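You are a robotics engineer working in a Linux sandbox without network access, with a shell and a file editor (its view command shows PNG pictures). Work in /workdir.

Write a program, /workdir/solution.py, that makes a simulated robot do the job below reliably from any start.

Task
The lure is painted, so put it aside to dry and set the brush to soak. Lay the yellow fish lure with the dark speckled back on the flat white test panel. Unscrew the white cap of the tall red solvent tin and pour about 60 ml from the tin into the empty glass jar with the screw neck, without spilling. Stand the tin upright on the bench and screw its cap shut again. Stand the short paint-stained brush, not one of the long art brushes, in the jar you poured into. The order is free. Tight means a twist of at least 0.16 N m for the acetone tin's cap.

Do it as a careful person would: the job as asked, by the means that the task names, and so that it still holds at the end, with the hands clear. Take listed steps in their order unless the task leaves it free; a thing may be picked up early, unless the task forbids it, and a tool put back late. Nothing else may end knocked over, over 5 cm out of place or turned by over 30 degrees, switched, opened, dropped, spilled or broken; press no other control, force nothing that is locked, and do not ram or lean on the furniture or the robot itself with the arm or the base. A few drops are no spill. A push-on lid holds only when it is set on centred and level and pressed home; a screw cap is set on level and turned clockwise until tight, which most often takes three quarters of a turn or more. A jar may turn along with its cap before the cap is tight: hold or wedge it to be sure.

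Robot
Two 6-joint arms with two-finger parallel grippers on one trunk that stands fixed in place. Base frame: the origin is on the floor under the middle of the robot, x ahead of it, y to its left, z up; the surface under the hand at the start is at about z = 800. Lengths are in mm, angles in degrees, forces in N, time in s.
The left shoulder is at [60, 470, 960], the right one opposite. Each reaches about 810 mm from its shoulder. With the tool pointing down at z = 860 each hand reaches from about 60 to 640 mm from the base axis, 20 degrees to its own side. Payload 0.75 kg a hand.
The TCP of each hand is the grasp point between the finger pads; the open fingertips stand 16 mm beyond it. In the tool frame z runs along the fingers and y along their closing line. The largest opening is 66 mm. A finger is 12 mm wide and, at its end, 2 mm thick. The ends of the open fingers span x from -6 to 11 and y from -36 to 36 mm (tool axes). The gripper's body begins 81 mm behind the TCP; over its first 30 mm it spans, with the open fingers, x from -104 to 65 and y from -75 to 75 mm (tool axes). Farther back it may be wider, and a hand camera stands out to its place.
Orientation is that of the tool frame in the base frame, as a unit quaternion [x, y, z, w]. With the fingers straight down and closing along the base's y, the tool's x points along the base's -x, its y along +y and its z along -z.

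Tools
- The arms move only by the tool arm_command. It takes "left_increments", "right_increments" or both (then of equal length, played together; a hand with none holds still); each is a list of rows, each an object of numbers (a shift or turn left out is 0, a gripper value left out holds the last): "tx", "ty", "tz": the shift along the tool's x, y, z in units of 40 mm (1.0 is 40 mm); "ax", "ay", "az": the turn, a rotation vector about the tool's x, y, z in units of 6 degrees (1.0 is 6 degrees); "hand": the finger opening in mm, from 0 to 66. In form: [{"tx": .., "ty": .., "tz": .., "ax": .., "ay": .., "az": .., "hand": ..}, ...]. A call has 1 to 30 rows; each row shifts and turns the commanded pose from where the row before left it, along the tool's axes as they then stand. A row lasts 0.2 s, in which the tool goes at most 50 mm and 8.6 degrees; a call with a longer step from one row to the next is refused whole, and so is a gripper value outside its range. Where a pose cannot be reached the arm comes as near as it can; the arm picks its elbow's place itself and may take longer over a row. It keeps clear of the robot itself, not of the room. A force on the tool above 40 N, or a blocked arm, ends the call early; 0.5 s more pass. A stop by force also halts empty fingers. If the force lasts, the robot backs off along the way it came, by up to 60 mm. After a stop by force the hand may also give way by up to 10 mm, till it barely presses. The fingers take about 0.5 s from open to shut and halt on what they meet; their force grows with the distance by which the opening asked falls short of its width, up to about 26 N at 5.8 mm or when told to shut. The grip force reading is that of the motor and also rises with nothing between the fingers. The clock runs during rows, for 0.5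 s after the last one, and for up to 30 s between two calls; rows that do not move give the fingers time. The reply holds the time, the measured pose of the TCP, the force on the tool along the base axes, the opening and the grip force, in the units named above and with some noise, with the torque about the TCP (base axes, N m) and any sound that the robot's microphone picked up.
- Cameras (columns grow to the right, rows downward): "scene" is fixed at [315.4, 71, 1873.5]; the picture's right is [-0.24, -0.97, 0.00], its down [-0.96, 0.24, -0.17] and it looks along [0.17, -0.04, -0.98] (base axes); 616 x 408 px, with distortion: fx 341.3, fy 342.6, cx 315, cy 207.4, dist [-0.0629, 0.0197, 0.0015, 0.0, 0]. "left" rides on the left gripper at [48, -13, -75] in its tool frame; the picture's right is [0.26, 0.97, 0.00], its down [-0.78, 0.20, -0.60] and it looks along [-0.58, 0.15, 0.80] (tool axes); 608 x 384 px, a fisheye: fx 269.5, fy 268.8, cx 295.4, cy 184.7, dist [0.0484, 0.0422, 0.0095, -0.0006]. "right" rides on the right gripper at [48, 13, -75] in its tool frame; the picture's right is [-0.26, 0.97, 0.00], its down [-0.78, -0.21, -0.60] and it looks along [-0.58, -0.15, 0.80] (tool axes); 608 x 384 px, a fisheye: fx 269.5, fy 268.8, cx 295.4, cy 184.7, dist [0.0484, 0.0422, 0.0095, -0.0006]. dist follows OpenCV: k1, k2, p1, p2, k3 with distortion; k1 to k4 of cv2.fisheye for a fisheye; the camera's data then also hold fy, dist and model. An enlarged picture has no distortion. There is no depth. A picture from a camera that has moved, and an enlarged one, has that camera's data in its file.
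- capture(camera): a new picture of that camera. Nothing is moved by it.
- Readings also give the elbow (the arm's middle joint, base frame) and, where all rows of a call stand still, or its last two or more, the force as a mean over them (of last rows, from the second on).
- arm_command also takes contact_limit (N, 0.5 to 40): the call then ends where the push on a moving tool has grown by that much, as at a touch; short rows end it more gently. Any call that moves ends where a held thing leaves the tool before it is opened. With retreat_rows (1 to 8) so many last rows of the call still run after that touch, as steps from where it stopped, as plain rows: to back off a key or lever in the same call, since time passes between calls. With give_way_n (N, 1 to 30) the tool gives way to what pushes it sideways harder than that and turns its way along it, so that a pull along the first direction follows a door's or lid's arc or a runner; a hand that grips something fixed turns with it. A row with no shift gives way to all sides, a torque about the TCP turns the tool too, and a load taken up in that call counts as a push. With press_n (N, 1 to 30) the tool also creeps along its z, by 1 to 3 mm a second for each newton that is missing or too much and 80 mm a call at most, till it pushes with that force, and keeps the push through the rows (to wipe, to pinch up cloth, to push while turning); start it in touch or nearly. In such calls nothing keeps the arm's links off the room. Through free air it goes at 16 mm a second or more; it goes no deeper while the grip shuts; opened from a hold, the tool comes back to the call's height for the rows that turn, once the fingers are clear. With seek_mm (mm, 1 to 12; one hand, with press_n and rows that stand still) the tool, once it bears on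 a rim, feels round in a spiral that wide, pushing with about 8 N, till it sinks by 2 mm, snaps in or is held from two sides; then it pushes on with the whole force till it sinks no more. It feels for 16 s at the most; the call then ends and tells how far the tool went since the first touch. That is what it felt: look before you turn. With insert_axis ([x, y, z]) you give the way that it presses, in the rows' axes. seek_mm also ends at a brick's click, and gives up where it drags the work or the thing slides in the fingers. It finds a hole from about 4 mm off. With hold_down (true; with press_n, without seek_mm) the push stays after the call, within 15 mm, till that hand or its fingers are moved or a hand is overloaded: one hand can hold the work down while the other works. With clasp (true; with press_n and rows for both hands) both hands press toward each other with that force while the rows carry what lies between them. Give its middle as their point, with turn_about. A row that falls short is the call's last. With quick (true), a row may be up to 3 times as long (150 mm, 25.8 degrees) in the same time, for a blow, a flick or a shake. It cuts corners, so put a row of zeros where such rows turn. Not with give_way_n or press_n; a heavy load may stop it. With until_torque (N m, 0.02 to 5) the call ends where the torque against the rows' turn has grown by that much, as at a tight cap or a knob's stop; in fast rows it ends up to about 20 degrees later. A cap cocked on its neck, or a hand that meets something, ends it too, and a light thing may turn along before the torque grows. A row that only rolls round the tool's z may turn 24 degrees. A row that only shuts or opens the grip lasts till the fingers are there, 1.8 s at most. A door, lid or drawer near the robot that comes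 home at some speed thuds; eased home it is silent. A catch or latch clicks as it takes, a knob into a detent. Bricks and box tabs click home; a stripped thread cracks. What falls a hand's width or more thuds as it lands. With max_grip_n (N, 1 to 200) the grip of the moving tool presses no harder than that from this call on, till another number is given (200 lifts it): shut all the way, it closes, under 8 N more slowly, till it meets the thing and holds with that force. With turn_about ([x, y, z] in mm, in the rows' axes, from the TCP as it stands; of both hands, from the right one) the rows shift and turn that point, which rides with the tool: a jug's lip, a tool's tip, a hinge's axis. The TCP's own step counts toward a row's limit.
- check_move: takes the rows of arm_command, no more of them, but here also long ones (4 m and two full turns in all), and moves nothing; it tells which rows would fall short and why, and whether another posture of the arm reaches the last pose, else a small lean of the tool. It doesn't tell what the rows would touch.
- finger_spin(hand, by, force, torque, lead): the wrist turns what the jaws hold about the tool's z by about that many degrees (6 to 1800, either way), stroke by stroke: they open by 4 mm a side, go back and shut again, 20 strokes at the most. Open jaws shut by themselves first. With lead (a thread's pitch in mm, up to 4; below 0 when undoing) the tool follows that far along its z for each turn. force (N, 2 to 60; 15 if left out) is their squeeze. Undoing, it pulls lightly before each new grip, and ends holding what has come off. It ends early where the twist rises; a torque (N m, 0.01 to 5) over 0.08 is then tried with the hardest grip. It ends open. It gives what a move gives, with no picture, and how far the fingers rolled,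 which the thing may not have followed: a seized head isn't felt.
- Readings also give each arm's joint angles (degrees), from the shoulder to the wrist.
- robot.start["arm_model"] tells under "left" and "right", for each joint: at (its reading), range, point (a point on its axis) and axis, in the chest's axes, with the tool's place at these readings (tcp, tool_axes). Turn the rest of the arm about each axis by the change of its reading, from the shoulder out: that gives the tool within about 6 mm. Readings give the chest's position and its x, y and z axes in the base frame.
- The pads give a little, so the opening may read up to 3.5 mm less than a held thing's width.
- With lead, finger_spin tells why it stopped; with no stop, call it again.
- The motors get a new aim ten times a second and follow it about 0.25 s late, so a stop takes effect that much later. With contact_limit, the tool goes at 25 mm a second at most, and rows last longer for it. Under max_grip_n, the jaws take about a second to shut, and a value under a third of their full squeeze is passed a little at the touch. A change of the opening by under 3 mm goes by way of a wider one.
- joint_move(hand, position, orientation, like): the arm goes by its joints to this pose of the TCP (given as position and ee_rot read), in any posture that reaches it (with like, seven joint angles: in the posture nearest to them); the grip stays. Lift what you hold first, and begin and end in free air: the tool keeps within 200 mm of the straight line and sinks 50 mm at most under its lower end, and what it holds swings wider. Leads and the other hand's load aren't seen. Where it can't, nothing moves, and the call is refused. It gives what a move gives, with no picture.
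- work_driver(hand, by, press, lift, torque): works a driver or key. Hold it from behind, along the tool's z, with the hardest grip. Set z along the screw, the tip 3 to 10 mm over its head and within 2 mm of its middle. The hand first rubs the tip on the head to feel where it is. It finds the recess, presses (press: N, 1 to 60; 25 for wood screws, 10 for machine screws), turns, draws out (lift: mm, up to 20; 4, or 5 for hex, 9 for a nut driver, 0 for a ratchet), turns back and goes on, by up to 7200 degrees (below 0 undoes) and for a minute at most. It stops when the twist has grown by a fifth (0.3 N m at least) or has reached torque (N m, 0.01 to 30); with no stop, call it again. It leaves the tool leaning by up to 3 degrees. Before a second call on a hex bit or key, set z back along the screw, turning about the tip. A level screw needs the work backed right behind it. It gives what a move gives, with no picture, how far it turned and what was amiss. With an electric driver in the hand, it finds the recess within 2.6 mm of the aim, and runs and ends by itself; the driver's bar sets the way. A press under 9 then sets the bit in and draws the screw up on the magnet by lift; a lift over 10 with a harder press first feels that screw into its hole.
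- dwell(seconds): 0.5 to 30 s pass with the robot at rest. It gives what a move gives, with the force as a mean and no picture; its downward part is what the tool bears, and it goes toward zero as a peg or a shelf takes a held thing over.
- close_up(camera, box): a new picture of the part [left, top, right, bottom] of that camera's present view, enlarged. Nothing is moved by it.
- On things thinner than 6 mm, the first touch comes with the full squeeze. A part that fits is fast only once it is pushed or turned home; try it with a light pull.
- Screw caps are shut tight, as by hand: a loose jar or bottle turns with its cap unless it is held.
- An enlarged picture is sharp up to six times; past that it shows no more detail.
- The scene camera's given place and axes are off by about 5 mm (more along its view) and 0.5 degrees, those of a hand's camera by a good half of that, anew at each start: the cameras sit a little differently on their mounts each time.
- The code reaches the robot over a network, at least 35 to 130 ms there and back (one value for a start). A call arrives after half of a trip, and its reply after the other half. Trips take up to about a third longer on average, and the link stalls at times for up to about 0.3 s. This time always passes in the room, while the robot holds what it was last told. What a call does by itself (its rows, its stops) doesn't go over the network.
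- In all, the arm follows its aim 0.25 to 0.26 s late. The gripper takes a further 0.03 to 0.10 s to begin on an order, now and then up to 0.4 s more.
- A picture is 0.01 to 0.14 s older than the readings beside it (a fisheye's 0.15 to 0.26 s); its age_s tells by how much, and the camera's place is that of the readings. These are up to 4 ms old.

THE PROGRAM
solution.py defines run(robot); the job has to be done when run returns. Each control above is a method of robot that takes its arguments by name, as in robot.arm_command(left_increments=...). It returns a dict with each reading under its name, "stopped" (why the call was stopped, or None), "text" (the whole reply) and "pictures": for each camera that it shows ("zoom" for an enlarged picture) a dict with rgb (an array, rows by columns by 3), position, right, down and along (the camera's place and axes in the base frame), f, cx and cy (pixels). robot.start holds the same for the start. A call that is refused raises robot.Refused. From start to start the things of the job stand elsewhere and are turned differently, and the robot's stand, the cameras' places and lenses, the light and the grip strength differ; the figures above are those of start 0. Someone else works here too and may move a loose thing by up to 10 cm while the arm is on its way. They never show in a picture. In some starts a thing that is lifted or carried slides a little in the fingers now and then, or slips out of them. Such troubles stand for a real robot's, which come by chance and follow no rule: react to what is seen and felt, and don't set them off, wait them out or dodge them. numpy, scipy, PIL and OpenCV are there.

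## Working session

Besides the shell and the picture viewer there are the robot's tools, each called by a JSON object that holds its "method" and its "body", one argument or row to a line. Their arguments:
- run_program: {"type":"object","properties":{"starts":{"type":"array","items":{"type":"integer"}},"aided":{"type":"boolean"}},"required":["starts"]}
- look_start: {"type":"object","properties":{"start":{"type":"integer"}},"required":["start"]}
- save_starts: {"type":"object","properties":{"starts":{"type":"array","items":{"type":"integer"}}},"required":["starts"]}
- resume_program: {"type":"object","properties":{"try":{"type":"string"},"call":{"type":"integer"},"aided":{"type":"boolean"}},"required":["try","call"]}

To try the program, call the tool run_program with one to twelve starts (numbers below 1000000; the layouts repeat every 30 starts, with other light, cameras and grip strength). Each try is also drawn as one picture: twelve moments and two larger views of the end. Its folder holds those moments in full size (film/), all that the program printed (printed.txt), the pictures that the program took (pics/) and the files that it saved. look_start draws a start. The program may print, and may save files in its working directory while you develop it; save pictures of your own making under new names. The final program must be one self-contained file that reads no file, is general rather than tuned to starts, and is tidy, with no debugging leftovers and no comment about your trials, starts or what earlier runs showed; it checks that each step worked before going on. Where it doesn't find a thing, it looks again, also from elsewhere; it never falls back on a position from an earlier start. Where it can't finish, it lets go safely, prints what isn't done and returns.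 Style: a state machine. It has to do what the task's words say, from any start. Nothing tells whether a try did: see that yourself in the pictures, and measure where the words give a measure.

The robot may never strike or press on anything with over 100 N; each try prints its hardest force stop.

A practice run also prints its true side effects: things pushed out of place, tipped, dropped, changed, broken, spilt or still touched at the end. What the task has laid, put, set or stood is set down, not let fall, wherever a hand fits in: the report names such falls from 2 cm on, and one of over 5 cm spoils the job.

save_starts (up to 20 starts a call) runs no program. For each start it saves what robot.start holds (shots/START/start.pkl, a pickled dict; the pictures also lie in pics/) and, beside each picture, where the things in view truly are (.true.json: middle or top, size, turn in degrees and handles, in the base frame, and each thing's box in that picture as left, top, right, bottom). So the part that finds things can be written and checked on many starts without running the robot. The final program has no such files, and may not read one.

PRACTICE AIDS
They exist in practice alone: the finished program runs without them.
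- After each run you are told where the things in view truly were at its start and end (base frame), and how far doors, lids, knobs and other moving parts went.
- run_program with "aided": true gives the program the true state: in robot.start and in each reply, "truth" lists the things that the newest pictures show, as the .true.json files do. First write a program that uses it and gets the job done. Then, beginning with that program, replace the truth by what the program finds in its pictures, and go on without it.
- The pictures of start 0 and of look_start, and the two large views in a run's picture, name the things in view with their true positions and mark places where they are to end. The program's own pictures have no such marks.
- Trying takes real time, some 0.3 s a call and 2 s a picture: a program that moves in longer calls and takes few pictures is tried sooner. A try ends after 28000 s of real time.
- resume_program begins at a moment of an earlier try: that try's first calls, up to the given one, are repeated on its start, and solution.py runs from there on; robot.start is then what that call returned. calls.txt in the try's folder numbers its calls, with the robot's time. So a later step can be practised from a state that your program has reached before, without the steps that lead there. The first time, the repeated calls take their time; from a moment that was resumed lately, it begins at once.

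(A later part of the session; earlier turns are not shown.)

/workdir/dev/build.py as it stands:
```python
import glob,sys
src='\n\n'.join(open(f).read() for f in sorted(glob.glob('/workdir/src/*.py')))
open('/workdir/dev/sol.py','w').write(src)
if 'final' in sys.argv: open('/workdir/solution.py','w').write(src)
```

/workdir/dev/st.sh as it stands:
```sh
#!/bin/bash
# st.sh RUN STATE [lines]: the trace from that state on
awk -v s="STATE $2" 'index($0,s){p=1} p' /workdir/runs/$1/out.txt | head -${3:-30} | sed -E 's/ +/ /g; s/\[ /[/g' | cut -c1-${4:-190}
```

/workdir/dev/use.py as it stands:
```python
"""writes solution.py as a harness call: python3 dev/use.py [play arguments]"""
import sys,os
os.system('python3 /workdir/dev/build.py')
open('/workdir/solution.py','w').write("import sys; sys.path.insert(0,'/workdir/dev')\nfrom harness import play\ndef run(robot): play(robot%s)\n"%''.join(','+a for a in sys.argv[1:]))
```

View /workdir/view/m.png

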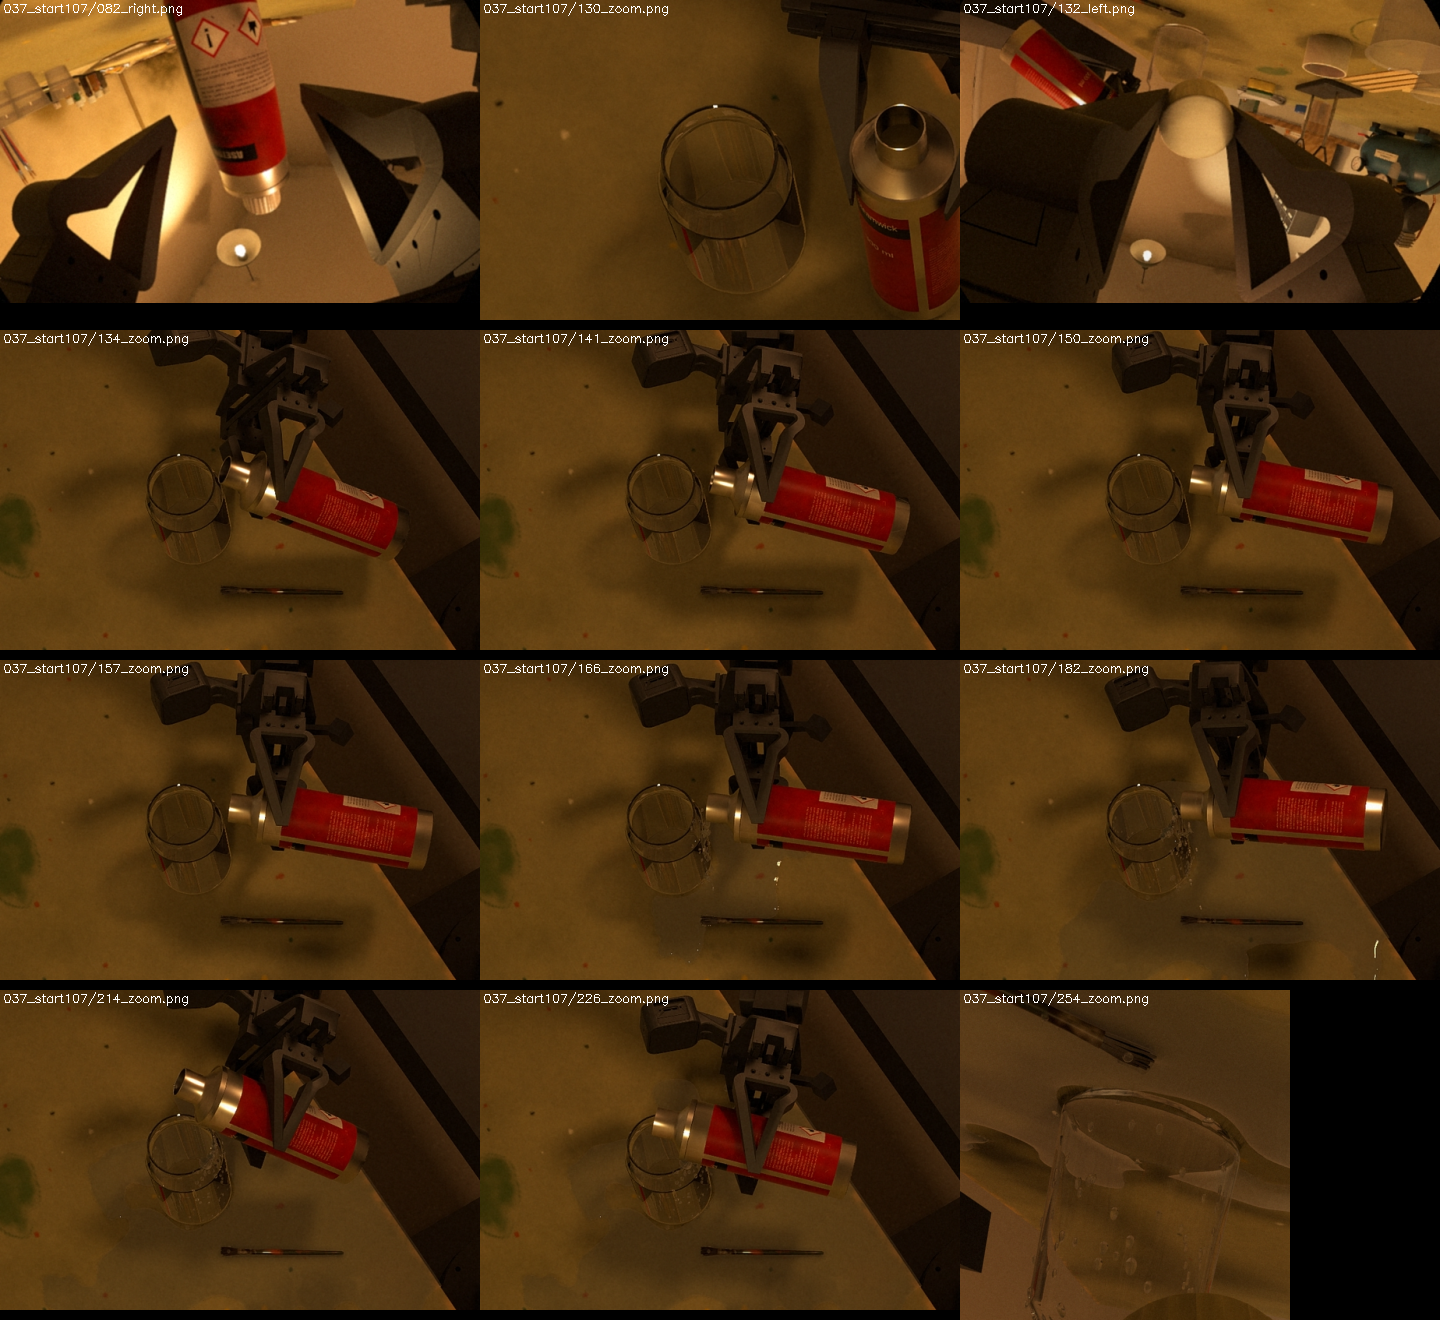

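```bash
cd /workdir; for d in runs/03[2356]_*; do echo -n "$(basename $d): "; grep "fit" $d/out.txt | grep "check_aim " | grep -v confirm | awk '{printf "%s ", $3}'; echo; done; cat src/30_space.py
```

```text
032_start26: 0.70 0.69 0.79 0.78 0.75 0.74 0.77 0.78 0.82 
032_start27: 0.62 0.66 0.72 0.73 0.75 0.70 0.71 0.73 
032_start28: 0.68 0.68 0.68 0.65 0.62 0.61 0.63 0.63 0.64 
032_start29: 0.74 0.74 0.72 0.77 0.79 0.77 0.77 0.78 0.77 
032_start43: 0.63 0.61 0.64 0.64 0.66 0.66 0.63 0.68 0.65 
032_start44: 0.64 0.61 0.65 0.60 0.61 0.60 0.65 0.66 0.64 
032_start45: 0.68 0.68 0.75 0.77 0.76 0.75 0.75 0.74 
032_start47: 0.55 0.66 0.67 0.70 0.78 0.73 0.72 0.72 0.69 
032_start48: 0.68 0.66 0.73 0.70 0.71 0.70 0.70 0.70 0.72 
032_start5: 0.73 0.72 0.73 0.74 0.76 0.74 0.73 0.73 0.74 
032_start50: 0.64 0.70 0.72 0.68 0.69 0.68 0.67 0.71 0.71 
032_start54: 0.70 0.69 0.71 0.67 0.65 0.65 0.64 0.64 0.63 
033_start60: 0.71 0.73 0.74 0.72 0.73 0.71 0.71 0.73 
033_start61: 0.72 0.70 0.73 0.71 0.70 0.70 0.70 0.70 0.70 
033_start62: 0.71 0.78 0.74 0.76 0.76 0.74 0.76 0.74 0.73 
033_start63: 0.49 0.56 0.59 0.64 0.66 0.65 0.67 0.67 0.70 
033_start64: 0.58 0.64 0.62 0.63 0.63 0.64 0.65 0.66 0.67 
033_start66: 0.73 0.78 0.74 0.72 0.74 0.76 0.74 0.75 0.76 
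033_start67: 0.65 0.77 0.71 0.73 0.73 0.74 0.72 0.75 
033_start68: 0.63 0.70 0.74 0.69 0.69 0.69 0.69 0.67 0.67 
033_start69: 0.68 0.69 0.77 0.79 0.75 0.77 0.75 0.78 0.77 
033_start70: 0.65 0.68 0.67 0.71 0.69 0.67 0.69 0.71 0.73 
033_start71: 0.74 0.73 0.78 0.75 0.75 0.76 0.73 0.72 0.75 
033_start72: 0.70 0.77 0.77 0.79 0.78 0.78 0.78 0.76 0.75 
035_start73: 0.60 0.61 0.64 0.64 0.65 0.61 0.65 0.70 
035_start74: 0.70 0.74 0.76 0.74 0.73 0.74 0.71 0.67 0.68 
035_start75: 0.76 0.76 0.80 0.72 0.73 0.76 0.76 0.76 0.77 
035_start76: 0.60 0.60 0.52 0.48 0.46 0.43 0.44 0.42 0.44 0.42 
035_start77: 0.66 0.74 0.70 0.68 0.69 0.68 0.66 0.67 0.66 
035_start78: 
035_start79: 0.78 0.78 0.75 0.75 0.77 0.71 0.75 0.75 0.76 
035_start80: 0.69 0.69 0.76 0.73 0.72 0.71 0.72 0.71 0.71 
035_start81: 0.63 0.65 0.64 0.66 0.68 0.67 0.65 0.66 0.67 0.69 
035_start82: 0.67 0.73 0.77 0.78 0.80 0.78 0.78 0.76 0.77 
035_start83: 0.52 0.62 0.61 0.60 0.64 0.63 0.65 0.65 0.66 
035_start84: 0.59 0.67 0.66 0.69 0.70 0.69 0.65 0.66 0.65 
036_start65: 0.70 0.75 0.82 0.77 0.80 0.80 0.79 0.83 0.79 
036_start78: 0.67 0.74 0.68 0.68 0.71 0.71 0.69 0.70 0.70 
036_start85: 0.77 0.76 0.76 0.77 0.79 0.79 0.78 0.79 0.81 
036_start86: 0.62 0.68 0.69 0.79 0.83 0.82 0.79 0.80 0.80 
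036_start87: 0.63 0.71 0.69 0.71 0.75 0.72 0.72 0.71 0.70 
036_start88: 0.70 0.70 0.68 0.68 0.68 0.65 0.67 0.66 0.67 
036_start89: 0.67 0.68 0.73 0.73 0.73 0.72 0.75 0.80 0.77 
036_start90: 0.73 0.75 0.74 0.73 0.71 0.71 0.69 0.66 0.67 
036_start91: 0.56 0.61 0.65 0.62 0.63 0.61 0.65 0.64 0.64 
036_start92: 0.71 0.65 0.72 0.68 0.65 0.64 0.64 0.67 0.66 
036_start93: 0.56 0.60 0.67 0.69 0.69 0.66 0.67 0.68 0.70 
036_start94: 0.54 0.60 0.59 0.62 0.65 0.65 0.62 0.60 0.63 
# ---------------------------------------------------------------- room to move

POSTS = {   # things on the bench as upright cylinders: x, y, radius, height
    "lure": [[-62, 0, 24, 25], [-25, 2, 25, 25], [10, 2, 24, 25], [45, 0, 18, 22], [72, 0, 16, 20]],
    "panel": [[x, y, 26, 4] for x in (-30, 30) for y in (-18, 18)],
    "brush": [[x, 0, 12, 7] for x in range(-48, 49, 24)],
    "tin": [[0, 0, 26, 148], [0, 0, 16, 175]],
    "jar": [[0, 0, 36, 82], [0, 0, 31, 100]],
    "cup": [[0, 0, 23, 42]],
}
BALLS = {   # things in a hand as balls: x, y, z, radius
    "lure": [[-76, -2, 10, 12], [-50, 0, 10, 17], [-15, 2, 10, 21], [20, 0, 10, 17], [50, 0, 10, 12], [78, 0, 10, 10]],
    "brush": [[x, 0, 3, 6] for x in range(-54, 55, 18)],
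    "tin": [[0, 0, z, 28] for z in (16, 45, 75, 100, 128)] + [[0, 0, 160, 17]],
    "cap": [[0, 0, -10, 18]],
}
FINGER = np.array([[2, 2, 11, 5], [2, 4, -3, 8], [1, 8, -22, 12], [0, 12, -45, 18], [0, 12, -68, 24]])
GRIPPER = [[0, y, -100, 30] for y in (-52, -18, 18, 52)] + [[-86, 0, -118, 36], [0, 0, -145, 38]]
STAND = 188, 840    # the robot keeps its arms beyond this x or above this z


def placed(T, balls):
    balls = np.array(balls, float)
    return np.column_stack([apply(T, balls[:, :3]), balls[:, 3]])


def apart(balls, others):
    return (norm(balls[:, None, :3] - others[:, :3]) - balls[:, 3:] - others[:, 3]).min()


def outside(side, over):
    """The distance from a block, given those beside and over it."""
    return np.where((side > 0) & (over > 0), np.hypot(side, over), np.maximum(side, over))


def cheapest(options, what):
    """Of pairs of a cost and a choice, the best choice."""
    cost, choice = min(options, key=lambda option: option[0], default=(np.inf, None))
    if cost == np.inf:
        raise Trouble(f"there is no way to {what}")
    return choice


class Space:
    """Knows where things stand, and finds ways past them."""

    def __init__(self, arms):
        self.arms, self.things = arms, {}

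    def clearance(self, balls, ignore=()):
        least = np.inf
        for name, T in self.things.items():
            if name not in ignore:
                posts = np.array(POSTS[name.split()[0]], float)
                side = norm(balls[:, None, :2] - posts[:, :2] @ T[:2, :2].T - T[:2, 3]) - posts[:, 2]
                least = min(least, (outside(side, balls[:, 2:3] - BENCH - posts[:, 3]) - balls[:, 3:]).min())
        return least

    @staticmethod
    def body(arm, q, opening=None, load=None):
        """Balls round the hand and forearm, and balls round the fingers and their load."""
        elbow, wrist, T = arm.chain.frames(q + arm.rig.offsets(arm.side))
        forearm = np.column_stack([np.linspace(wrist, elbow, 6), np.full(6, 42)])
        hand = placed(T, GRIPPER + [[50, 13 * arm.chain.sign, -85, 21]])
        finger = FINGER + [0, (arm.width if opening is None else opening) / 2, 0, 0]
        ends = [placed(T, finger), placed(T, finger * [1, -1, 1, 1])]
        name, hold = load or (arm.held, arm.hold)
        if name:
            ends.append(placed(T @ hold, BALLS[name]))
        return np.vstack([hand, forearm]), np.vstack(ends)

    def room(self, arm, q, ignore=(), opening=None, load=None):
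        """The least distance to the things and to the robot's stand, and that of the hand's body to the bench."""
        hand, ends = self.body(arm, q, opening, load)
        read = np.vstack(self.body(arm, q - arm.rig.offsets(arm.side), opening, (None, None)))
        return min(self.clearance(hand), self.clearance(ends, ignore), (hand[:, 2] - hand[:, 3]).min() - BENCH,
                   (outside(read[:, 0] - STAND[0], read[:, 2] - STAND[1]) - read[:, 3]).min())

    def strain(self, arm, poses, **hand):
        """How awkward or tight these poses are; infinite if one of them can't be taken."""
        q, worst = None, 0.0
        for T in poses:
            last, q = q, arm.solve(T, q)
            if not arm.chain.easy(q) or (last is not None and abs(q - last).max() > 120):
                return np.inf
            room = self.room(arm, q, **hand)
            if room < 5:
                return np.inf
            lacks = np.maximum([25 - room, 25 - abs(q[4]), 0.7 * (65 - q[2]), q[2] - 148, 0.2 * (abs(q[5]) - 150)], 0)
            worst = max(worst, (lacks ** 2).sum() / 10)
        return worst

    def margins(self, arm, postures):
        """The room along a way, with the bench and the other arm."""
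        other = next(a for a in self.arms.values() if a is not arm)
        obstacle = np.vstack(self.body(other, other.q))
        rooms = []
        for q in postures:
            balls = np.vstack(self.body(arm, q))
            rooms.append(min(self.clearance(balls), apart(balls, obstacle), (balls[:, 2] - balls[:, 3]).min() - BENCH))
        return np.array(rooms)

    def rise(self, arm):
        """Goes straight up as far as it takes to get the hand and its load clear."""
        options = []
        for lift in range(0, 141, 20):
            q = arm.solve(shifted(arm.T, lift * UP), arm.q) if lift else arm.q
            if q is not None:
                options.append((lift / 100 - min(15, self.margins(arm, [q])[0]), lift))
        lift = min(options)[1]
        if lift:
            arm.move(shifted(arm.T, lift * UP), speed=70)

    def go(self, arm, q):
        """Takes the arm to a posture by its joints, over what is in the way."""
        def way(first, second):
            stops = [arm.goal, arm.goal - [0, first, 0, 0, 0, 0], q - [0, second, 0, 0, 0, 0], q]
            postures = []
            for a, b in zip(stops, stops[1:]):
                fine = [arm.forward(c) for c in np.linspace(a, b, 9)]
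                distance, turn = 8 * np.max([gap(A, B) for A, B in zip(fine, fine[1:])], 0)
                count = np.ceil(max(distance / (30 if arm.held else 44), turn / 8, abs(b - a).max() / 12))
                postures += list(np.linspace(a, b, int(count) + 1)[1:])
            return postures or [q]

        if q is None:
            raise Trouble(f"the {arm.side} arm can't reach")
        self.rise(arm)
        needed = min(30, self.margins(arm, [arm.goal, q]).min() - 3)
        for lifts in [(0, 0), (8, 0), (0, 8), (8, 8), (18, 8), (8, 18), (18, 18), (30, 18), (18, 30), (40, 40)]:
            postures = way(*lifts)
            if self.margins(arm, postures).min() >= needed:
                arm.travel(postures)
                return
        raise Trouble(f"the {arm.side} arm finds no way")

    def carry(self, arm, T, low):
        """Takes the load to the tool pose T without tipping it, at the tool height low or above."""
        for lift in (0, 45, 105):
            poses = [pose(at_height(end[:3, 3], max(low + lift, end[2, 3])), end) for end in (arm.T, T)]
            postures = arm.line(poses + [T], 20, 6)
            if postures and min(self.room(arm, q) for q in postures) >= min(12, self.room(arm, arm.q) - 3,
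                                                                            self.room(arm, postures[-1]) - 3):
                arm.bias = np.zeros(6)
                arm.follow(postures, rest=1)
                return
        raise Trouble(f"the {arm.side} arm finds no way for its load")
```

```bash
cd /workdir && cat src/20_arm.py; dev/st.sh 033_start64 pour 30 200
```

```text
# ---------------------------------------------------------------- arms and cameras

class Link:
    """The robot, with its newest readings."""

    def __init__(self, robot):
        self.robot, self.readings, self.arms = robot, robot.start, []

    def call(self, name, **arguments):
        try:
            reply = getattr(self.robot, name)(**arguments)
        except self.robot.Refused as refusal:
            raise Refusal(f"{name} was refused: {refusal}") from refusal
        if "t" in reply:
            self.readings = reply
        if reply.get("stopped"):
            for arm in self.arms:
                arm.resync()
        return reply


class Arm:
    """One arm, commanded in true poses: it allows for zero errors, sag and friction."""

    def __init__(self, link, rig, side):
        self.link, self.rig, self.side, self.chain = link, rig, side, rig.chains[side]
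        self.drift = np.zeros(6)    # the way each joint last moved, -1 to 1
        self.bias = np.zeros(6)     # lag that the friction model leaves unexplained
        self.held = None            # the name of the thing in the hand
        self.hold = pose()          # its pose in the tool frame
        self.firm = 0.0             # the least opening at which it can still be there
        self.resync()
        link.arms.append(self)

    def reading(self, name):
        return self.link.readings[f"{self.side}_{name}"]

    @property
    def width(self):
        return self.reading("grip_width")

    @property
    def q(self):
        return np.delete(np.array(self.reading("joint angles"), float), 2)

    @property
    def read(self):
        return pose(self.reading("position"), Rotation.from_quat(self.reading("ee_rot")).as_matrix())

    @property
    def T(self):
        """The true pose of the tool."""
        return self.rig.tool(self.side, self.q, self.read)

    @property
    def load(self):
        """The pose of the thing in the hand."""
        return self.T @ self.hold

    def holding(self):
        return bool(self.held) and self.width > self.firm

    def check_hold(self):
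        if not self.holding():
            raise Trouble(f"the {self.side} hand has lost its load")

    def forward(self, q):
        return self.chain.forward(q + self.rig.offsets(self.side))

    def facing(self, point):
        return bearing(point - self.chain.shoulder)

    def solve(self, T, near=None):
        """The joint readings at which the tool truly has this pose."""
        q = self.chain.solve(T, near)
        return None if q is None else q - self.rig.offsets(self.side)

    def order(self, q, drift):
        """The joint angles to ask for, so that joints that move this way come to rest at q."""
        elbow, wrist, T = self.chain.frames(q)
        out = unit(at_height(wrist - self.chain.shoulder, 0))
        r_elbow, r_wrist, r_tool = (np.array([elbow, wrist, T[:3, 3]]) - self.chain.shoulder) @ out
        load = 2.0 if self.held == "tin" else 0.0
        shoulder = 0.0035 * r_wrist + 0.002 * r_tool + 0.0006 * load * r_tool
        forearm = 0.0003 * load * (r_tool - r_elbow)
        sag = np.array([0, 0.585 * shoulder - 0.14, 0.25 + forearm, 0, 0.0012 * (r_tool - r_wrist), 0])
        friction = np.array([0.22, 0.415 * shoulder + 0.02, 0.38, 0.25, 0.3, 0.28])
        return q - sag + friction * drift - self.bias

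    def resync(self):
        """After a stop, the robot's commanded pose is near the measured one."""
        self.goal, self.command, self.anchored = self.q, self.read, False

    def jump(self, q):
        """Goes to a posture by the joints."""
        turned = q - self.q
        self.bias = np.zeros(6)
        self.drift = np.clip(self.drift + turned / 0.3, -1, 1)
        order = self.order(q, self.drift)
        T = self.chain.forward(order)
        reply = self.link.call("joint_move", hand=self.side, position=T[:3, 3].tolist(),
                               orientation=Rotation.from_matrix(T[:3, :3]).as_quat().tolist(),
                               like=np.insert(order, 2, 0).tolist())
        self.rig.moved(self.side, turned)
        if reply["stopped"]:
            raise Trouble(f"the {self.side} arm was {reply['stopped']}")
        self.goal, self.command, self.anchored = q, T, True

    def rows(self, rows, **options):
        """Plays any number of rows; gives why they were stopped, or None."""
        for first in range(0, len(rows), 30):
            increments = {f"{self.side}_increments": rows[first:first + 30]}
            reply = self.link.call("arm_command", **increments, **options)
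            if reply["stopped"]:
                return reply["stopped"]
            if "out of reach" in reply["text"]:
                self.resync()
                return "left short of its aim"
        return None

    def follow(self, postures, rest=0):
        """Passes through postures, one a row, and rests for some rows."""
        rows, begin = [], self.goal
        for index, q in enumerate(postures):
            drift = np.clip(self.drift + (q - self.goal) / 0.12, -1, 1)
            self.bias = self.bias * (drift * self.drift >= 0)
            orders = [self.order(q, drift)]
            if index == 0 and abs(drift - self.drift).max() > 1:
                orders.insert(0, self.order(self.goal, 0.85 * drift + 0.15 * self.drift))
            for order in orders:
                origin, target = self.command, self.chain.forward(order)
                distance, turn = gap(origin, target)
                count = int(max(distance / 48, turn / 8.4)) + 1
                for i in range(count):
                    T = between(origin, target, (i + 1) / count)
                    step = untwist(inverse(self.command) @ T) / [40, 40, 40, 6, 6, 6]
                    rows.append(dict(zip(("tx", "ty", "tz", "ax", "ay", "az"), step.tolist())))
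                    self.command = T
            self.goal, self.drift = q, drift
        rows += [{"tx": 0.0}] * rest
        self.rig.moved(self.side, self.goal - begin)
        stopped = self.rows(rows)
        if stopped:
            raise Trouble(f"the {self.side} arm was {stopped}")

    def travel(self, postures):
        """Passes through postures in free air; by the joints where a straight wrist or elbow upsets rows."""
        self.bias = np.zeros(6)
        straight = np.array([abs(q[4]) < 8 or q[2] < 30 for q in (self.goal, *postures)])
        for crossing, part in groupby(zip(straight[:-1] | straight[1:], postures), key=lambda pair: pair[0]):
            part = [q for _, q in part]
            with suppress(Refusal):
                while crossing and part:
                    self.jump(part[:6][-1])
                    part = part[6:]
            if part:
                self.follow(part, rest=1)
        q = postures[-1]
        if not self.anchored or abs(self.q - q).max() > 6 or gap(self.T, self.forward(q))[0] > 5:
            with suppress(Refusal):
                self.jump(q)
                self.follow([], rest=1)
        if abs(self.q - q).max() > 12 or gap(self.T, self.forward(q))[0] > 12:
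            self.resync()
            raise Trouble(f"the {self.side} arm has not got to its aim")

    def roll(self, by, step, lead=0.0, **options):
        """Turns the tool about its z by step degrees a row, going lead mm along it for each turn."""
        count = int(abs(by) / step) + 1
        self.command = self.command @ twist([0, 0, lead * by / 360, 0, 0, by])
        self.goal = self.solve(self.forward(self.goal) @ twist([0, 0, lead * by / 360, 0, 0, 0]), self.goal)
        self.goal[5] += self.chain.sign * by
        return self.rows([{"az": by / count / 6, "tz": lead * by / 360 / count / 40}] * count, **options)

    def line(self, poses, step, turn, begin=None):
        """Postures along straight lines through poses; None if the arm can't follow them."""
        q = self.goal if begin is None else begin
        A, postures = self.forward(q), []
        for B in poses:
            distance, turned = gap(A, B)
            count = int(max(distance / step, turned / turn)) + 1
            for i in range(count):
                last, q = q, self.solve(between(A, B, (i + 1) / count), q)
                if q is None or abs(q - last).max() > 45:
                    return None
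                postures.append(q)
            A = B
        return postures

    def move(self, *poses, speed=100.0, spin=35.0, rest=0):
        """Goes through poses in straight lines, at speed mm/s and spin degrees/s at most."""
        postures = self.line(poses, 0.2 * speed, 0.2 * spin)
        if postures is None:
            raise Trouble(f"the {self.side} arm can't follow its line")
        self.follow(postures, rest)

    def nudge(self, T):
        """A short step to T that allows for the lag that the joints show now."""
        q = self.solve(T, self.goal)
        if q is None:
            raise Trouble(f"the {self.side} arm can't reach")
        way = np.sign(q - self.q) * (abs(q - self.q) > [0.1, 0.1, 0.1, 0.2, 0.2, 0.5])
        self.drift = np.where(way, way, self.drift)
        self.bias = self.bias + self.order(self.q, self.drift) - self.chain.solve(self.command, self.q)
        self.bias = np.where(way * self.bias > 0.15, way * 0.15, np.clip(self.bias, -2, 2))
        self.goal = self.q
        self.follow(np.linspace(self.q, np.where(way, q, self.q), 3))

    def settle(self, T, within=2.0, tries=3):
        """Corrects by the readings till the tool rests at T."""
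        for _ in range(tries):
            if gap(self.T, T)[0] > within:
                self.nudge(T)

    def sink(self, T, speed=70.0):
        """Comes down to T from above, correcting on the way."""
        self.move(shifted(T, 9 * UP), speed=speed)
        self.nudge(T)

    def touch(self, step, depth, lag=4.0):
        """Goes down in steps, by depth at most, till the tool stays behind by lag or meets a force."""
        begin, height, force = self.forward(self.goal), self.T[2, 3], self.reading("contact_force")[2]
        for down in np.arange(step, depth, step):
            try:
                self.move(shifted(begin, -down * UP))
            except Trouble:
                return
            behind = self.T[2, 3] - height + down
            if behind > lag or (behind > 0.7 and self.reading("contact_force")[2] > force + 10):
                return

    def stir(self, point, radius):
        """Circles the tool round a point by the wrist alone, which leaves its push as it is."""
        steps = np.eye(6)[3:5]
        levers = [(self.forward(self.goal + step) - self.forward(self.goal))[:2, 3] for step in steps]
        ring = point - self.T[:3, 3] + radius * heading(np.arange(0, 400, 36))
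        self.follow(self.goal + np.vstack([ring, ring.mean(0)])[:, :2] @ np.linalg.inv(levers) @ steps)

    def ease(self, lean=0.0):
        """Stops pushing and stays; ready to follow upward (lean 1) or downward (-1)."""
        rising = np.sign(self.solve(shifted(self.T, 5 * UP), self.q) - self.solve(self.T, self.q))
        self.goal, self.bias, self.drift = self.q, np.zeros(6), lean * rising * [0, 1, 1, 0, 0, 0]
        if not self.anchored:
            with suppress(Trouble):
                return self.jump(self.q)
        self.follow([self.goal])

    def grip(self, opening):
        """Sets the fingers; gives why they were stopped, or None."""
        return self.rows([{"hand": float(min(opening, 66))}, {"tx": 0.0}], max_grip_n=200)


class Eyes:
    """Takes pictures and gives them their true camera poses."""

    def __init__(self, link, rig, arms):
        self.link, self.rig, self.arms = link, rig, arms
        self.latest = {name: View(picture) for name, picture in link.readings["pictures"].items()}

    def place(self, camera, view):
        view.T = self.rig.camera(camera, self.arms[camera].q if camera in self.arms else None, view)
        return view

    def look(self, camera, learn=True):
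        view = self.place(camera, View(self.link.call("capture", camera=camera)["pictures"][camera]))
        view.marks = self.rig.learn(camera, self.arms[camera].q, view) if learn and camera in self.arms else 0
        self.latest[camera] = view
        return view

    def zoom(self, camera, points):
        """An enlarged picture of points, from where the camera last looked; None if out of view."""
        whole = self.place(camera, self.latest[camera])
        pixels = whole.project(np.reshape(points, (-1, 3)))
        size = np.array(whole.rgb.shape[1::-1])
        low, high = np.clip(pixels.min(0), 0, size), np.clip(pixels.max(0) + 1, 0, size)
        if (high - low).min() < 12:
            return None
        reply = self.link.call("close_up", camera=camera, box=np.r_[low, high].astype(int).tolist())
        return self.place(camera, View(reply["pictures"]["zoom"]))
STATE pour call 132 t 217.3 cpu 19
 133 223 go/travel l p[228. 560. 1110.] e1.9 q[-28 -31 109 0 101 165] w29.2 F11/5 M0.01/0.01 cap[231,562,1099,-92,0]e[2,2,-4] 
 134 close_up cap[230,561,1099,-92,0]e[1,1,-4]
 search jar ['0.84', '0.00', '0.00', '0.00'] [449.8 -224.2] 0 err [-2.2 3.8]
 135 227 pour/carry r p[404.9 -136.7 917.8] e4.4 q[53 22 134 19 -58 -11] w46.4 F19/-13 M0.02/0.11 tin[395,-142,918,-144,1]e[-3,-1,-2] 
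 136 234 go/travel l p[503.2 211.9 1022.4] e255.4 q[14 20 83 52 69 -12] w29.2 F17/-2 M-0.27/0.13 tin[394,-143,918,-144,1]e[-4,-1,-2] cap[505,202,1013,54,50]e[2,-5,-5] 
 137 238 go/travel l p[476.9 -12.9 905.7] e1.0 q[35 46 71 79 52 -105] w29.2 F21/4 M-0.28/0.07 tin[394,-144,919,-144,1]e[-4,-1,-2] cap[477,-26,899,-10,65]e[1,-7,-3] 
 fit pour/confirm/shows 0.80 1.00 [449.7 -223.6 800. ] d [-0.2 0.5 0. 0. 0. 0. ]
 139 242 pour/move r p[414.6 -151.4 927.7] e1.4 q[45 22 136 2 -64 57] w46.4 F7/4 M-0.29/-0.11 tin[404,-156,928,-145,60]e[-5,1,-1] 
 140 look pour/tip left marks 0
 fit pour/tip/__init__ 0.43 0.96 [452.8 -224.4 801.2] d [0. -3. 1.2 0. 0. 0. ]
 fit pour/tip/check_aim/confirm/shows 0.26 0.99 [449.9 -223.8 800. ] d [0.2 -0.2 0. 0. 0. 0. ]
 fit pour/tip/check_aim 0.58 1.00 [360.1 -91.2 881.5] d [-6.4 0. -8.6 -0. 1. -0. ]
 143 245 level/move r p[420.8 -152.7 919.2] e0.9 q[44 24 135 1 -66 66] w46.4 F12/7 M-0.21/-0.09 tin[410,-157,919,-146,68]e[3,-3,2] cap[477,-27,899,-10,65]e[0,-7,-3] 
 GAUGE [0.0, 0] tilt 68.0
 fit pour/tip/check_aim/confirm/shows 0.32 0.99 [449.5 -223.8 800. ] d [-0.4 0. 0. 0. 0. 0. ]
 fit pour/tip/check_aim 0.64 1.00 [364.3 -87.6 885.3] d [-0.2 -0. 0.9 -0. 0.3 0. ]
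 146 248 level/move r p[419.8 -150.1 922.7] e1.9 q[44 24 135 0 -67 71] w46.4 F9/-9 M-0.21/-0.09 tin[409,-155,923,-146,73]e[3,-3,2] cap[478,-27,899,-10,65]e[1,-7,-3] 
 GAUGE [0.0, 0] tilt 73.1
 fit pour/tip/check_aim/confirm/shows 0.35 0.99 [449.5 -224. 800. ] d [0. -0.2 0. 0. 0. 0. ]
 fit pour/tip/check_aim 0.62 1.00 [362.3 -82.5 896.5] d [0.5 0. 0.9 0. 0. 0. ]
 149 250 level/move r p[419.4 -148.9 927.5] e3.6 q[44 24 135 1 -68 74] w46.4 F12/-11 M-0.20/0.08 tin[409,-154,928,-147,77]e[4,-4,2] 
 GAUGE [0.0, 0] tilt 76.7
 fit pour/tip/check_aim/confirm/shows 0.33 0.99 [449.5 -224.3 800. ] d [0. -0.2 0. 0. 0. 0. ]
 fit pour/tip/check_aim 0.63 1.00 [361.8 -79.6 906.7] d [0.9 0. 0.9 -0. -0.2 -0. ]
 152 252 level/move r p[419.7 -148.6 930.2] e4.5 q[44 24 135 1 -68 76] w46.4 F9/-9 M-0.16/0.07 tin[409,-154,930,-147,79]e[4,-4,1] 
 GAUGE [0.0, 0] tilt 79.1
 154 close_up tin[409,-153,930,-147,79]e[4,-3,1]
 fit pour/tip/check_aim/confirm/shows 0.32 0.99 [449.7 -224.4 800. ] d [0.2 -0.2 0. 0. 0. 0. ]
 fit pour/tip/check_aim 0.63 1.00 [361.4 -78.8 913.1] d [0.6 0. 0.9 0. 0. 0. ]
```

```bash
cd /workdir && cp solution.py old/final_037.py && cp -r src old/src_037 && python3 dev/use.py "until='stand_tin'" && cat solution.py && dev/st.sh 035_start76 pour 60 170 | grep -v "GAUGE\|confirm" | head -40
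```

```text
import sys; sys.path.insert(0,'/workdir/dev')
from harness import play
def run(robot): play(robot,until='stand_tin')
STATE pour call 106 t 183.3 cpu 17
 107 189 go/travel l p[232.8 559.2 1109.4] e2.8 q[-27 -30 108 -1 102 166] w29.4 F13/7 M0.03/0.03 cap[235,560,1101,-89,0]e[2,0,0] 
 search jar ['0.91', '0.00', '0.00', '0.00'] [485.4 -295.4] 0 err [1.4 2.6]
 109 194 pour/carry r p[453.7 -204.1 918.3] e4.5 q[43 22 135 24 -61 -8] w46.2 F12/-8 M0.04/0.18 tin[443,-206,918,-150,1]e[-5,0,-1] cap[234,559,1100,-89,0]e[2,0,0] 
 110 201 go/travel l p[499.8 218.4 1032.7] e271.5 q[14 16 88 52 66 -9] w29.2 F16/-3 M-0.26/0.14 tin[442,-206,919,-150,1]e[-5,0,-1] cap[501,209,1028,68,51]e[1,-2,1] 
 111 205 go/travel l p[479.6 -23.9 909.4] e1.3 q[38 44 75 83 44 -110] w29.2 F20/4 M-0.38/0.09 tin[442,-207,919,-150,1]e[-5,-1,-1] cap[480,-34,906,-1,64]e[0,-2,1] 
 113 210 pour/move r p[461.4 -219.6 928. ] e0.9 q[34 21 137 6 -63 59] w44.6 F7/5 M-0.24/-0.05 tin[442,-224,927,-156,59]e[-14,-1,-2] cap[480,-35,907,-1,65]e[0,-3,1] 
 114 capture tin[442,-225,927,-156,59]e[-14,-2,-2]
 114 look pour/tip left marks 18
 fit pour/tip/__init__ 0.73 0.97 [486. -295.4 800.3] d [0. -0.6 0.3 0. 0. 0. ]
 fit pour/tip/check_aim 0.60 1.00 [420.4 -151.8 883.1] d [-5.8 0. -5.2 0. -3.4 -0. ]
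 117 214 level/move r p[472.3 -215.1 915.7] e2.5 q[31 24 134 -2 -63 70] w44.6 F11/3 M-0.18/-0.11 tin[453,-222,915,-154,67]e[-2,-3,0] 
 119 close_up tin[453,-222,916,-154,67]e[-2,-3,1]
 fit pour/tip/check_aim 0.60 1.00 [424.9 -145.9 883.2] d [0.1 0. 0.9 0. -0.1 -0. ]
 120 217 level/move r p[473.3 -214.5 920.5] e2.6 q[31 24 134 -2 -64 75] w44.6 F6/-3 M-0.16/0.07 tin[454,-221,920,-155,73]e[-2,-3,0] cap[480,-35,906,-1,65]e[-1,-3,1] 
 fit pour/tip/check_aim 0.52 1.00 [425.1 -141.7 895.4] d [0.3 0. 0. -0. -0.2 0. ]
 123 219 level/move r p[472.2 -212. 922.9] e2.6 q[31 24 134 -2 -65 79] w44.6 F6/-5 M-0.14/-0.07 tin[453,-219,923,-155,76]e[-2,-3,0] 
 fit pour/tip/check_aim 0.48 1.00 [422.2 -138.5 903.2] d [-0.5 0. 0. -0. 0.8 0. ]
 126 222 level/move r p[473.2 -213.4 925. ] e2.7 q[31 24 134 -2 -65 81] w44.6 F13/-11 M-0.12/0.09 tin[454,-220,925,-156,78]e[-2,-3,0] 
 fit pour/tip/check_aim 0.46 1.00 [424.1 -139.6 908.7] d [-0.3 0. 0.9 -0. 0.3 -0. ]
 129 224 level/move r p[473.1 -213.4 929.7] e3.6 q[31 23 134 -2 -65 82] w44.6 F16/-12 M-0.10/-0.08 tin[454,-220,929,-157,80]e[-2,-3,-1] cap[481,-35,906,-1,65]e[-1,-3,2] 
 fit pour/tip/check_aim 0.43 1.00 [423.7 -138.3 915.6] d [-0.3 0. 0. -0. 0.2 -0. ]
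 132 226 level/move r p[472.4 -212.4 931.7] e4.1 q[31 23 134 -3 -66 84] w44.6 F14/-11 M-0.11/0.01 tin[453,-219,932,-156,82]e[-2,-3,0] 
 133 close_up cap[481,-36,906,-1,65]e[0,-3,2]
 fit pour/tip/check_aim 0.44 1.00 [422.3 -137.4 920.2] d [-0.3 0. 0. 0. 0.2 -0. ]
 135 228 level/move r p[472.4 -212.6 933.8] e4.8 q[31 23 134 -3 -66 86] w44.6 F11/-9 M-0.07/-0.07 tin[454,-219,933,-157,83]e[-1,-3,-1] cap[481,-36,905,-1,65]e[0,-3,1] 
 fit pour/tip/check_aim 0.42 1.00 [422.5 -137.1 924.5] d [0. 0. 0. 0. 0. 0.]
 138 230 level/move r p[472.4 -212.6 934.3] e4.2 q[31 23 134 -3 -66 87] w44.6 F12/-11 M-0.05/-0.07 tin[454,-219,934,-157,85]e[-1,-3,0] 
 fit pour/tip/check_aim 0.44 1.00 [422.6 -136.8 927.4] d [0. 0. 0. 0. 0. 0.]
 141 232 level/move r p[472.3 -212.5 937.2] e5.7 q[31 23 134 -3 -66 89] w44.6 F16/-14 M-0.03/-0.05 tin[454,-219,937,-157,87]e[-1,-3,0] 
 fit pour/tip/check_aim 0.42 1.00 [422.9 -136.4 933.2] d [0.7 0. 0. 0. -0.5 -0. ]
 144 234 level/move r p[473.5 -214.1 939.5] e7.0 q[31 23 134 -2 -67 90] w44.3 F11/-9 M-0.05/0.09 tin[454,-221,939,-158,88]e[-2,-3,-1] cap[481,-36,905,-1,64]e[0,-3,2] 
 146 236 level/move r p[472.1 -212.5 939.7] e6.7 q[31 23 134 -3 -67 91] w44.3 F10/-8 M-0.07/-0.07 tin[453,-219,939,-157,88]e[-2,-3,-1] 
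 148 238 level/move r p[473. -214.1 939.8] e6.2 q[31 23 134 -3 -67 91] w44.3 F11/-9 M-0.04/-0.06 tin[454,-221,939,-158,89]e[-2,-3,-1] 
 150 239 level/move r p[472.9 -214.1 940.1] e5.9 q[31 23 134 -3 -67 92] w44.3 F13/-11 M-0.04/-0.03 tin[454,-221,940,-158,90]e[-2,-3,0] cap[481,-36,904,-1,64]e[-1,-4,1] 
 152 241 level/move r p[472.6 -214.1 940.4] e5.9 q[31 22 134 -3 -67 92] w44.3 F12/-10 M-0.04/0.02 cap[480,-36,904,-1,64]e[-2,-4,1] 
```

{"method": "run_program", "body": {
  "starts": [100,107],
  "aided": true
}}

```text
start 100: the program ran to its end; ended at 239 s after 155 calls; force stops 0; side effects: acetone tipped; acetone is still touched; acetone/cap is still touched; picture: runs/038_start100/film.png
truly, at the start (base frame, mm): yellow zander lure middle [337.0, 280.0, 810.0], turned -148.0 degrees; white test panel middle [493.0, 232.0, 802.0], turned -160.0 degrees; acetone tin middle [385.0, -91.0, 886.0], turned 180.0 degrees; waste paint jar middle [423.0, -295.0, 850.0], turned -107.0 degrees; painting bench top top [695.0, 250.0, 800.0], turned -90.0 degrees; stained paint brush middle [306.0, -102.0, 803.0], turned -86.0 degrees; acetone tin's cap middle [385.0, -91.0, 965.0], turned 180.0 degrees; plastic mixing cup middle [535.0, 15.0, 821.0], turned -90.0 degrees; china pot of red paint middle [540.0, -90.0, 815.0], turned -90.0 degrees; plastic mixing cup middle [580.0, 70.0, 821.0], turned -90.0 degrees; plastic mixing cup middle [600.0, -10.0, 821.0], turned -90.0 degrees
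truly, at the end (base frame, mm): yellow zander lure middle [498.0, 233.0, 814.0], turned 20.0 degrees; white test panel middle [493.0, 232.0, 802.0], turned -160.0 degrees; acetone tin middle [388.0, -221.0, 932.0], turned -160.0 degrees; waste paint jar middle [423.0, -295.0, 850.0], turned -107.0 degrees; painting bench top top [695.0, 250.0, 800.0], turned -90.0 degrees; stained paint brush middle [306.0, -102.0, 803.0], turned -86.0 degrees; acetone tin's cap middle [417.0, -93.0, 896.0], turned -37.0 degrees; china pot of red paint middle [540.0, -90.0, 815.0], turned -90.0 degrees; plastic mixing cup middle [535.0, 15.0, 821.0], turned -90.0 degrees; plastic mixing cup middle [600.0, -10.0, 821.0], turned -90.0 degrees; clean stirring stick middle [625.0, -130.0, 801.0], turned -94.0 degrees; plastic mixing cup middle [580.0, 70.0, 821.0], turned -90.0 degrees; clean stirring stick middle [641.0, -132.0, 801.0], turned -91.0 degrees; clean stirring stick middle [657.0, -134.0, 801.0], turned -88.0 degrees; airbrush stand middle [640.0, -270.0, 867.0], turned -90.0 degrees; clean stirring stick middle [673.0, -136.0, 801.0], turned -85.0 degrees

start 107: the program ran to its end; ended at 197 s after 106 calls; force stops 0; side effects: acetone is still touched; acetone/cap is still touched; picture: runs/038_start107/film.png
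truly, at the start (base frame, mm): yellow zander lure middle [511.0, 289.0, 810.0], turned -95.0 degrees; white test panel middle [676.0, 282.0, 802.0], turned -21.0 degrees; acetone tin middle [373.0, 134.0, 886.0], turned -12.0 degrees; waste paint jar middle [431.0, -133.0, 850.0], turned -85.0 degrees; painting bench top top [745.0, 300.0, 800.0], turned -90.0 degrees; stained paint brush middle [391.0, -34.0, 803.0], turned -33.0 degrees; acetone tin's cap middle [373.0, 134.0, 965.0], turned -12.0 degrees; rinsing tub's lid middle [673.0, 501.0, 887.0], turned -90.0 degrees; china pot of red paint middle [590.0, -40.0, 815.0], turned -90.0 degrees; plastic mixing cup middle [585.0, 65.0, 821.0], turned -90.0 degrees; rinsing tub middle [673.0, 501.0, 843.0], turned -90.0 degrees; plastic mixing cup middle [630.0, 120.0, 821.0], turned -90.0 degrees
truly, at the end (base frame, mm): yellow zander lure middle [683.0, 279.0, 814.0], turned -19.0 degrees; white test panel middle [676.0, 282.0, 802.0], turned -21.0 degrees; acetone tin middle [377.0, -36.0, 887.0], turned -29.0 degrees; waste paint jar middle [431.0, -133.0, 850.0], turned -85.0 degrees; painting bench top top [745.0, 300.0, 800.0], turned -90.0 degrees; stained paint brush middle [387.0, -59.0, 803.0], turned 6.0 degrees; acetone tin's cap middle [485.0, 65.0, 902.0], turned 63.0 degrees; plastic mixing cup middle [585.0, 65.0, 821.0], turned -90.0 degrees; plastic mixing cup middle [630.0, 120.0, 821.0], turned -90.0 degrees; china pot of red paint middle [590.0, -40.0, 815.0], turned -90.0 degrees; plastic mixing cup middle [650.0, 40.0, 821.0], turned -90.0 degrees; clean stirring stick middle [675.0, -80.0, 801.0], turned -94.0 degrees; clean stirring stick middle [691.0, -82.0, 801.0], turned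 -91.0 degrees; clean stirring stick middle [707.0, -84.0, 801.0], turned -88.0 degrees; clean stirring stick middle [723.0, -86.0, 801.0], turned -85.0 degrees; airbrush stand middle [690.0, -220.0, 867.0], turned -90.0 degrees
pour: the right hand has lost its load
```

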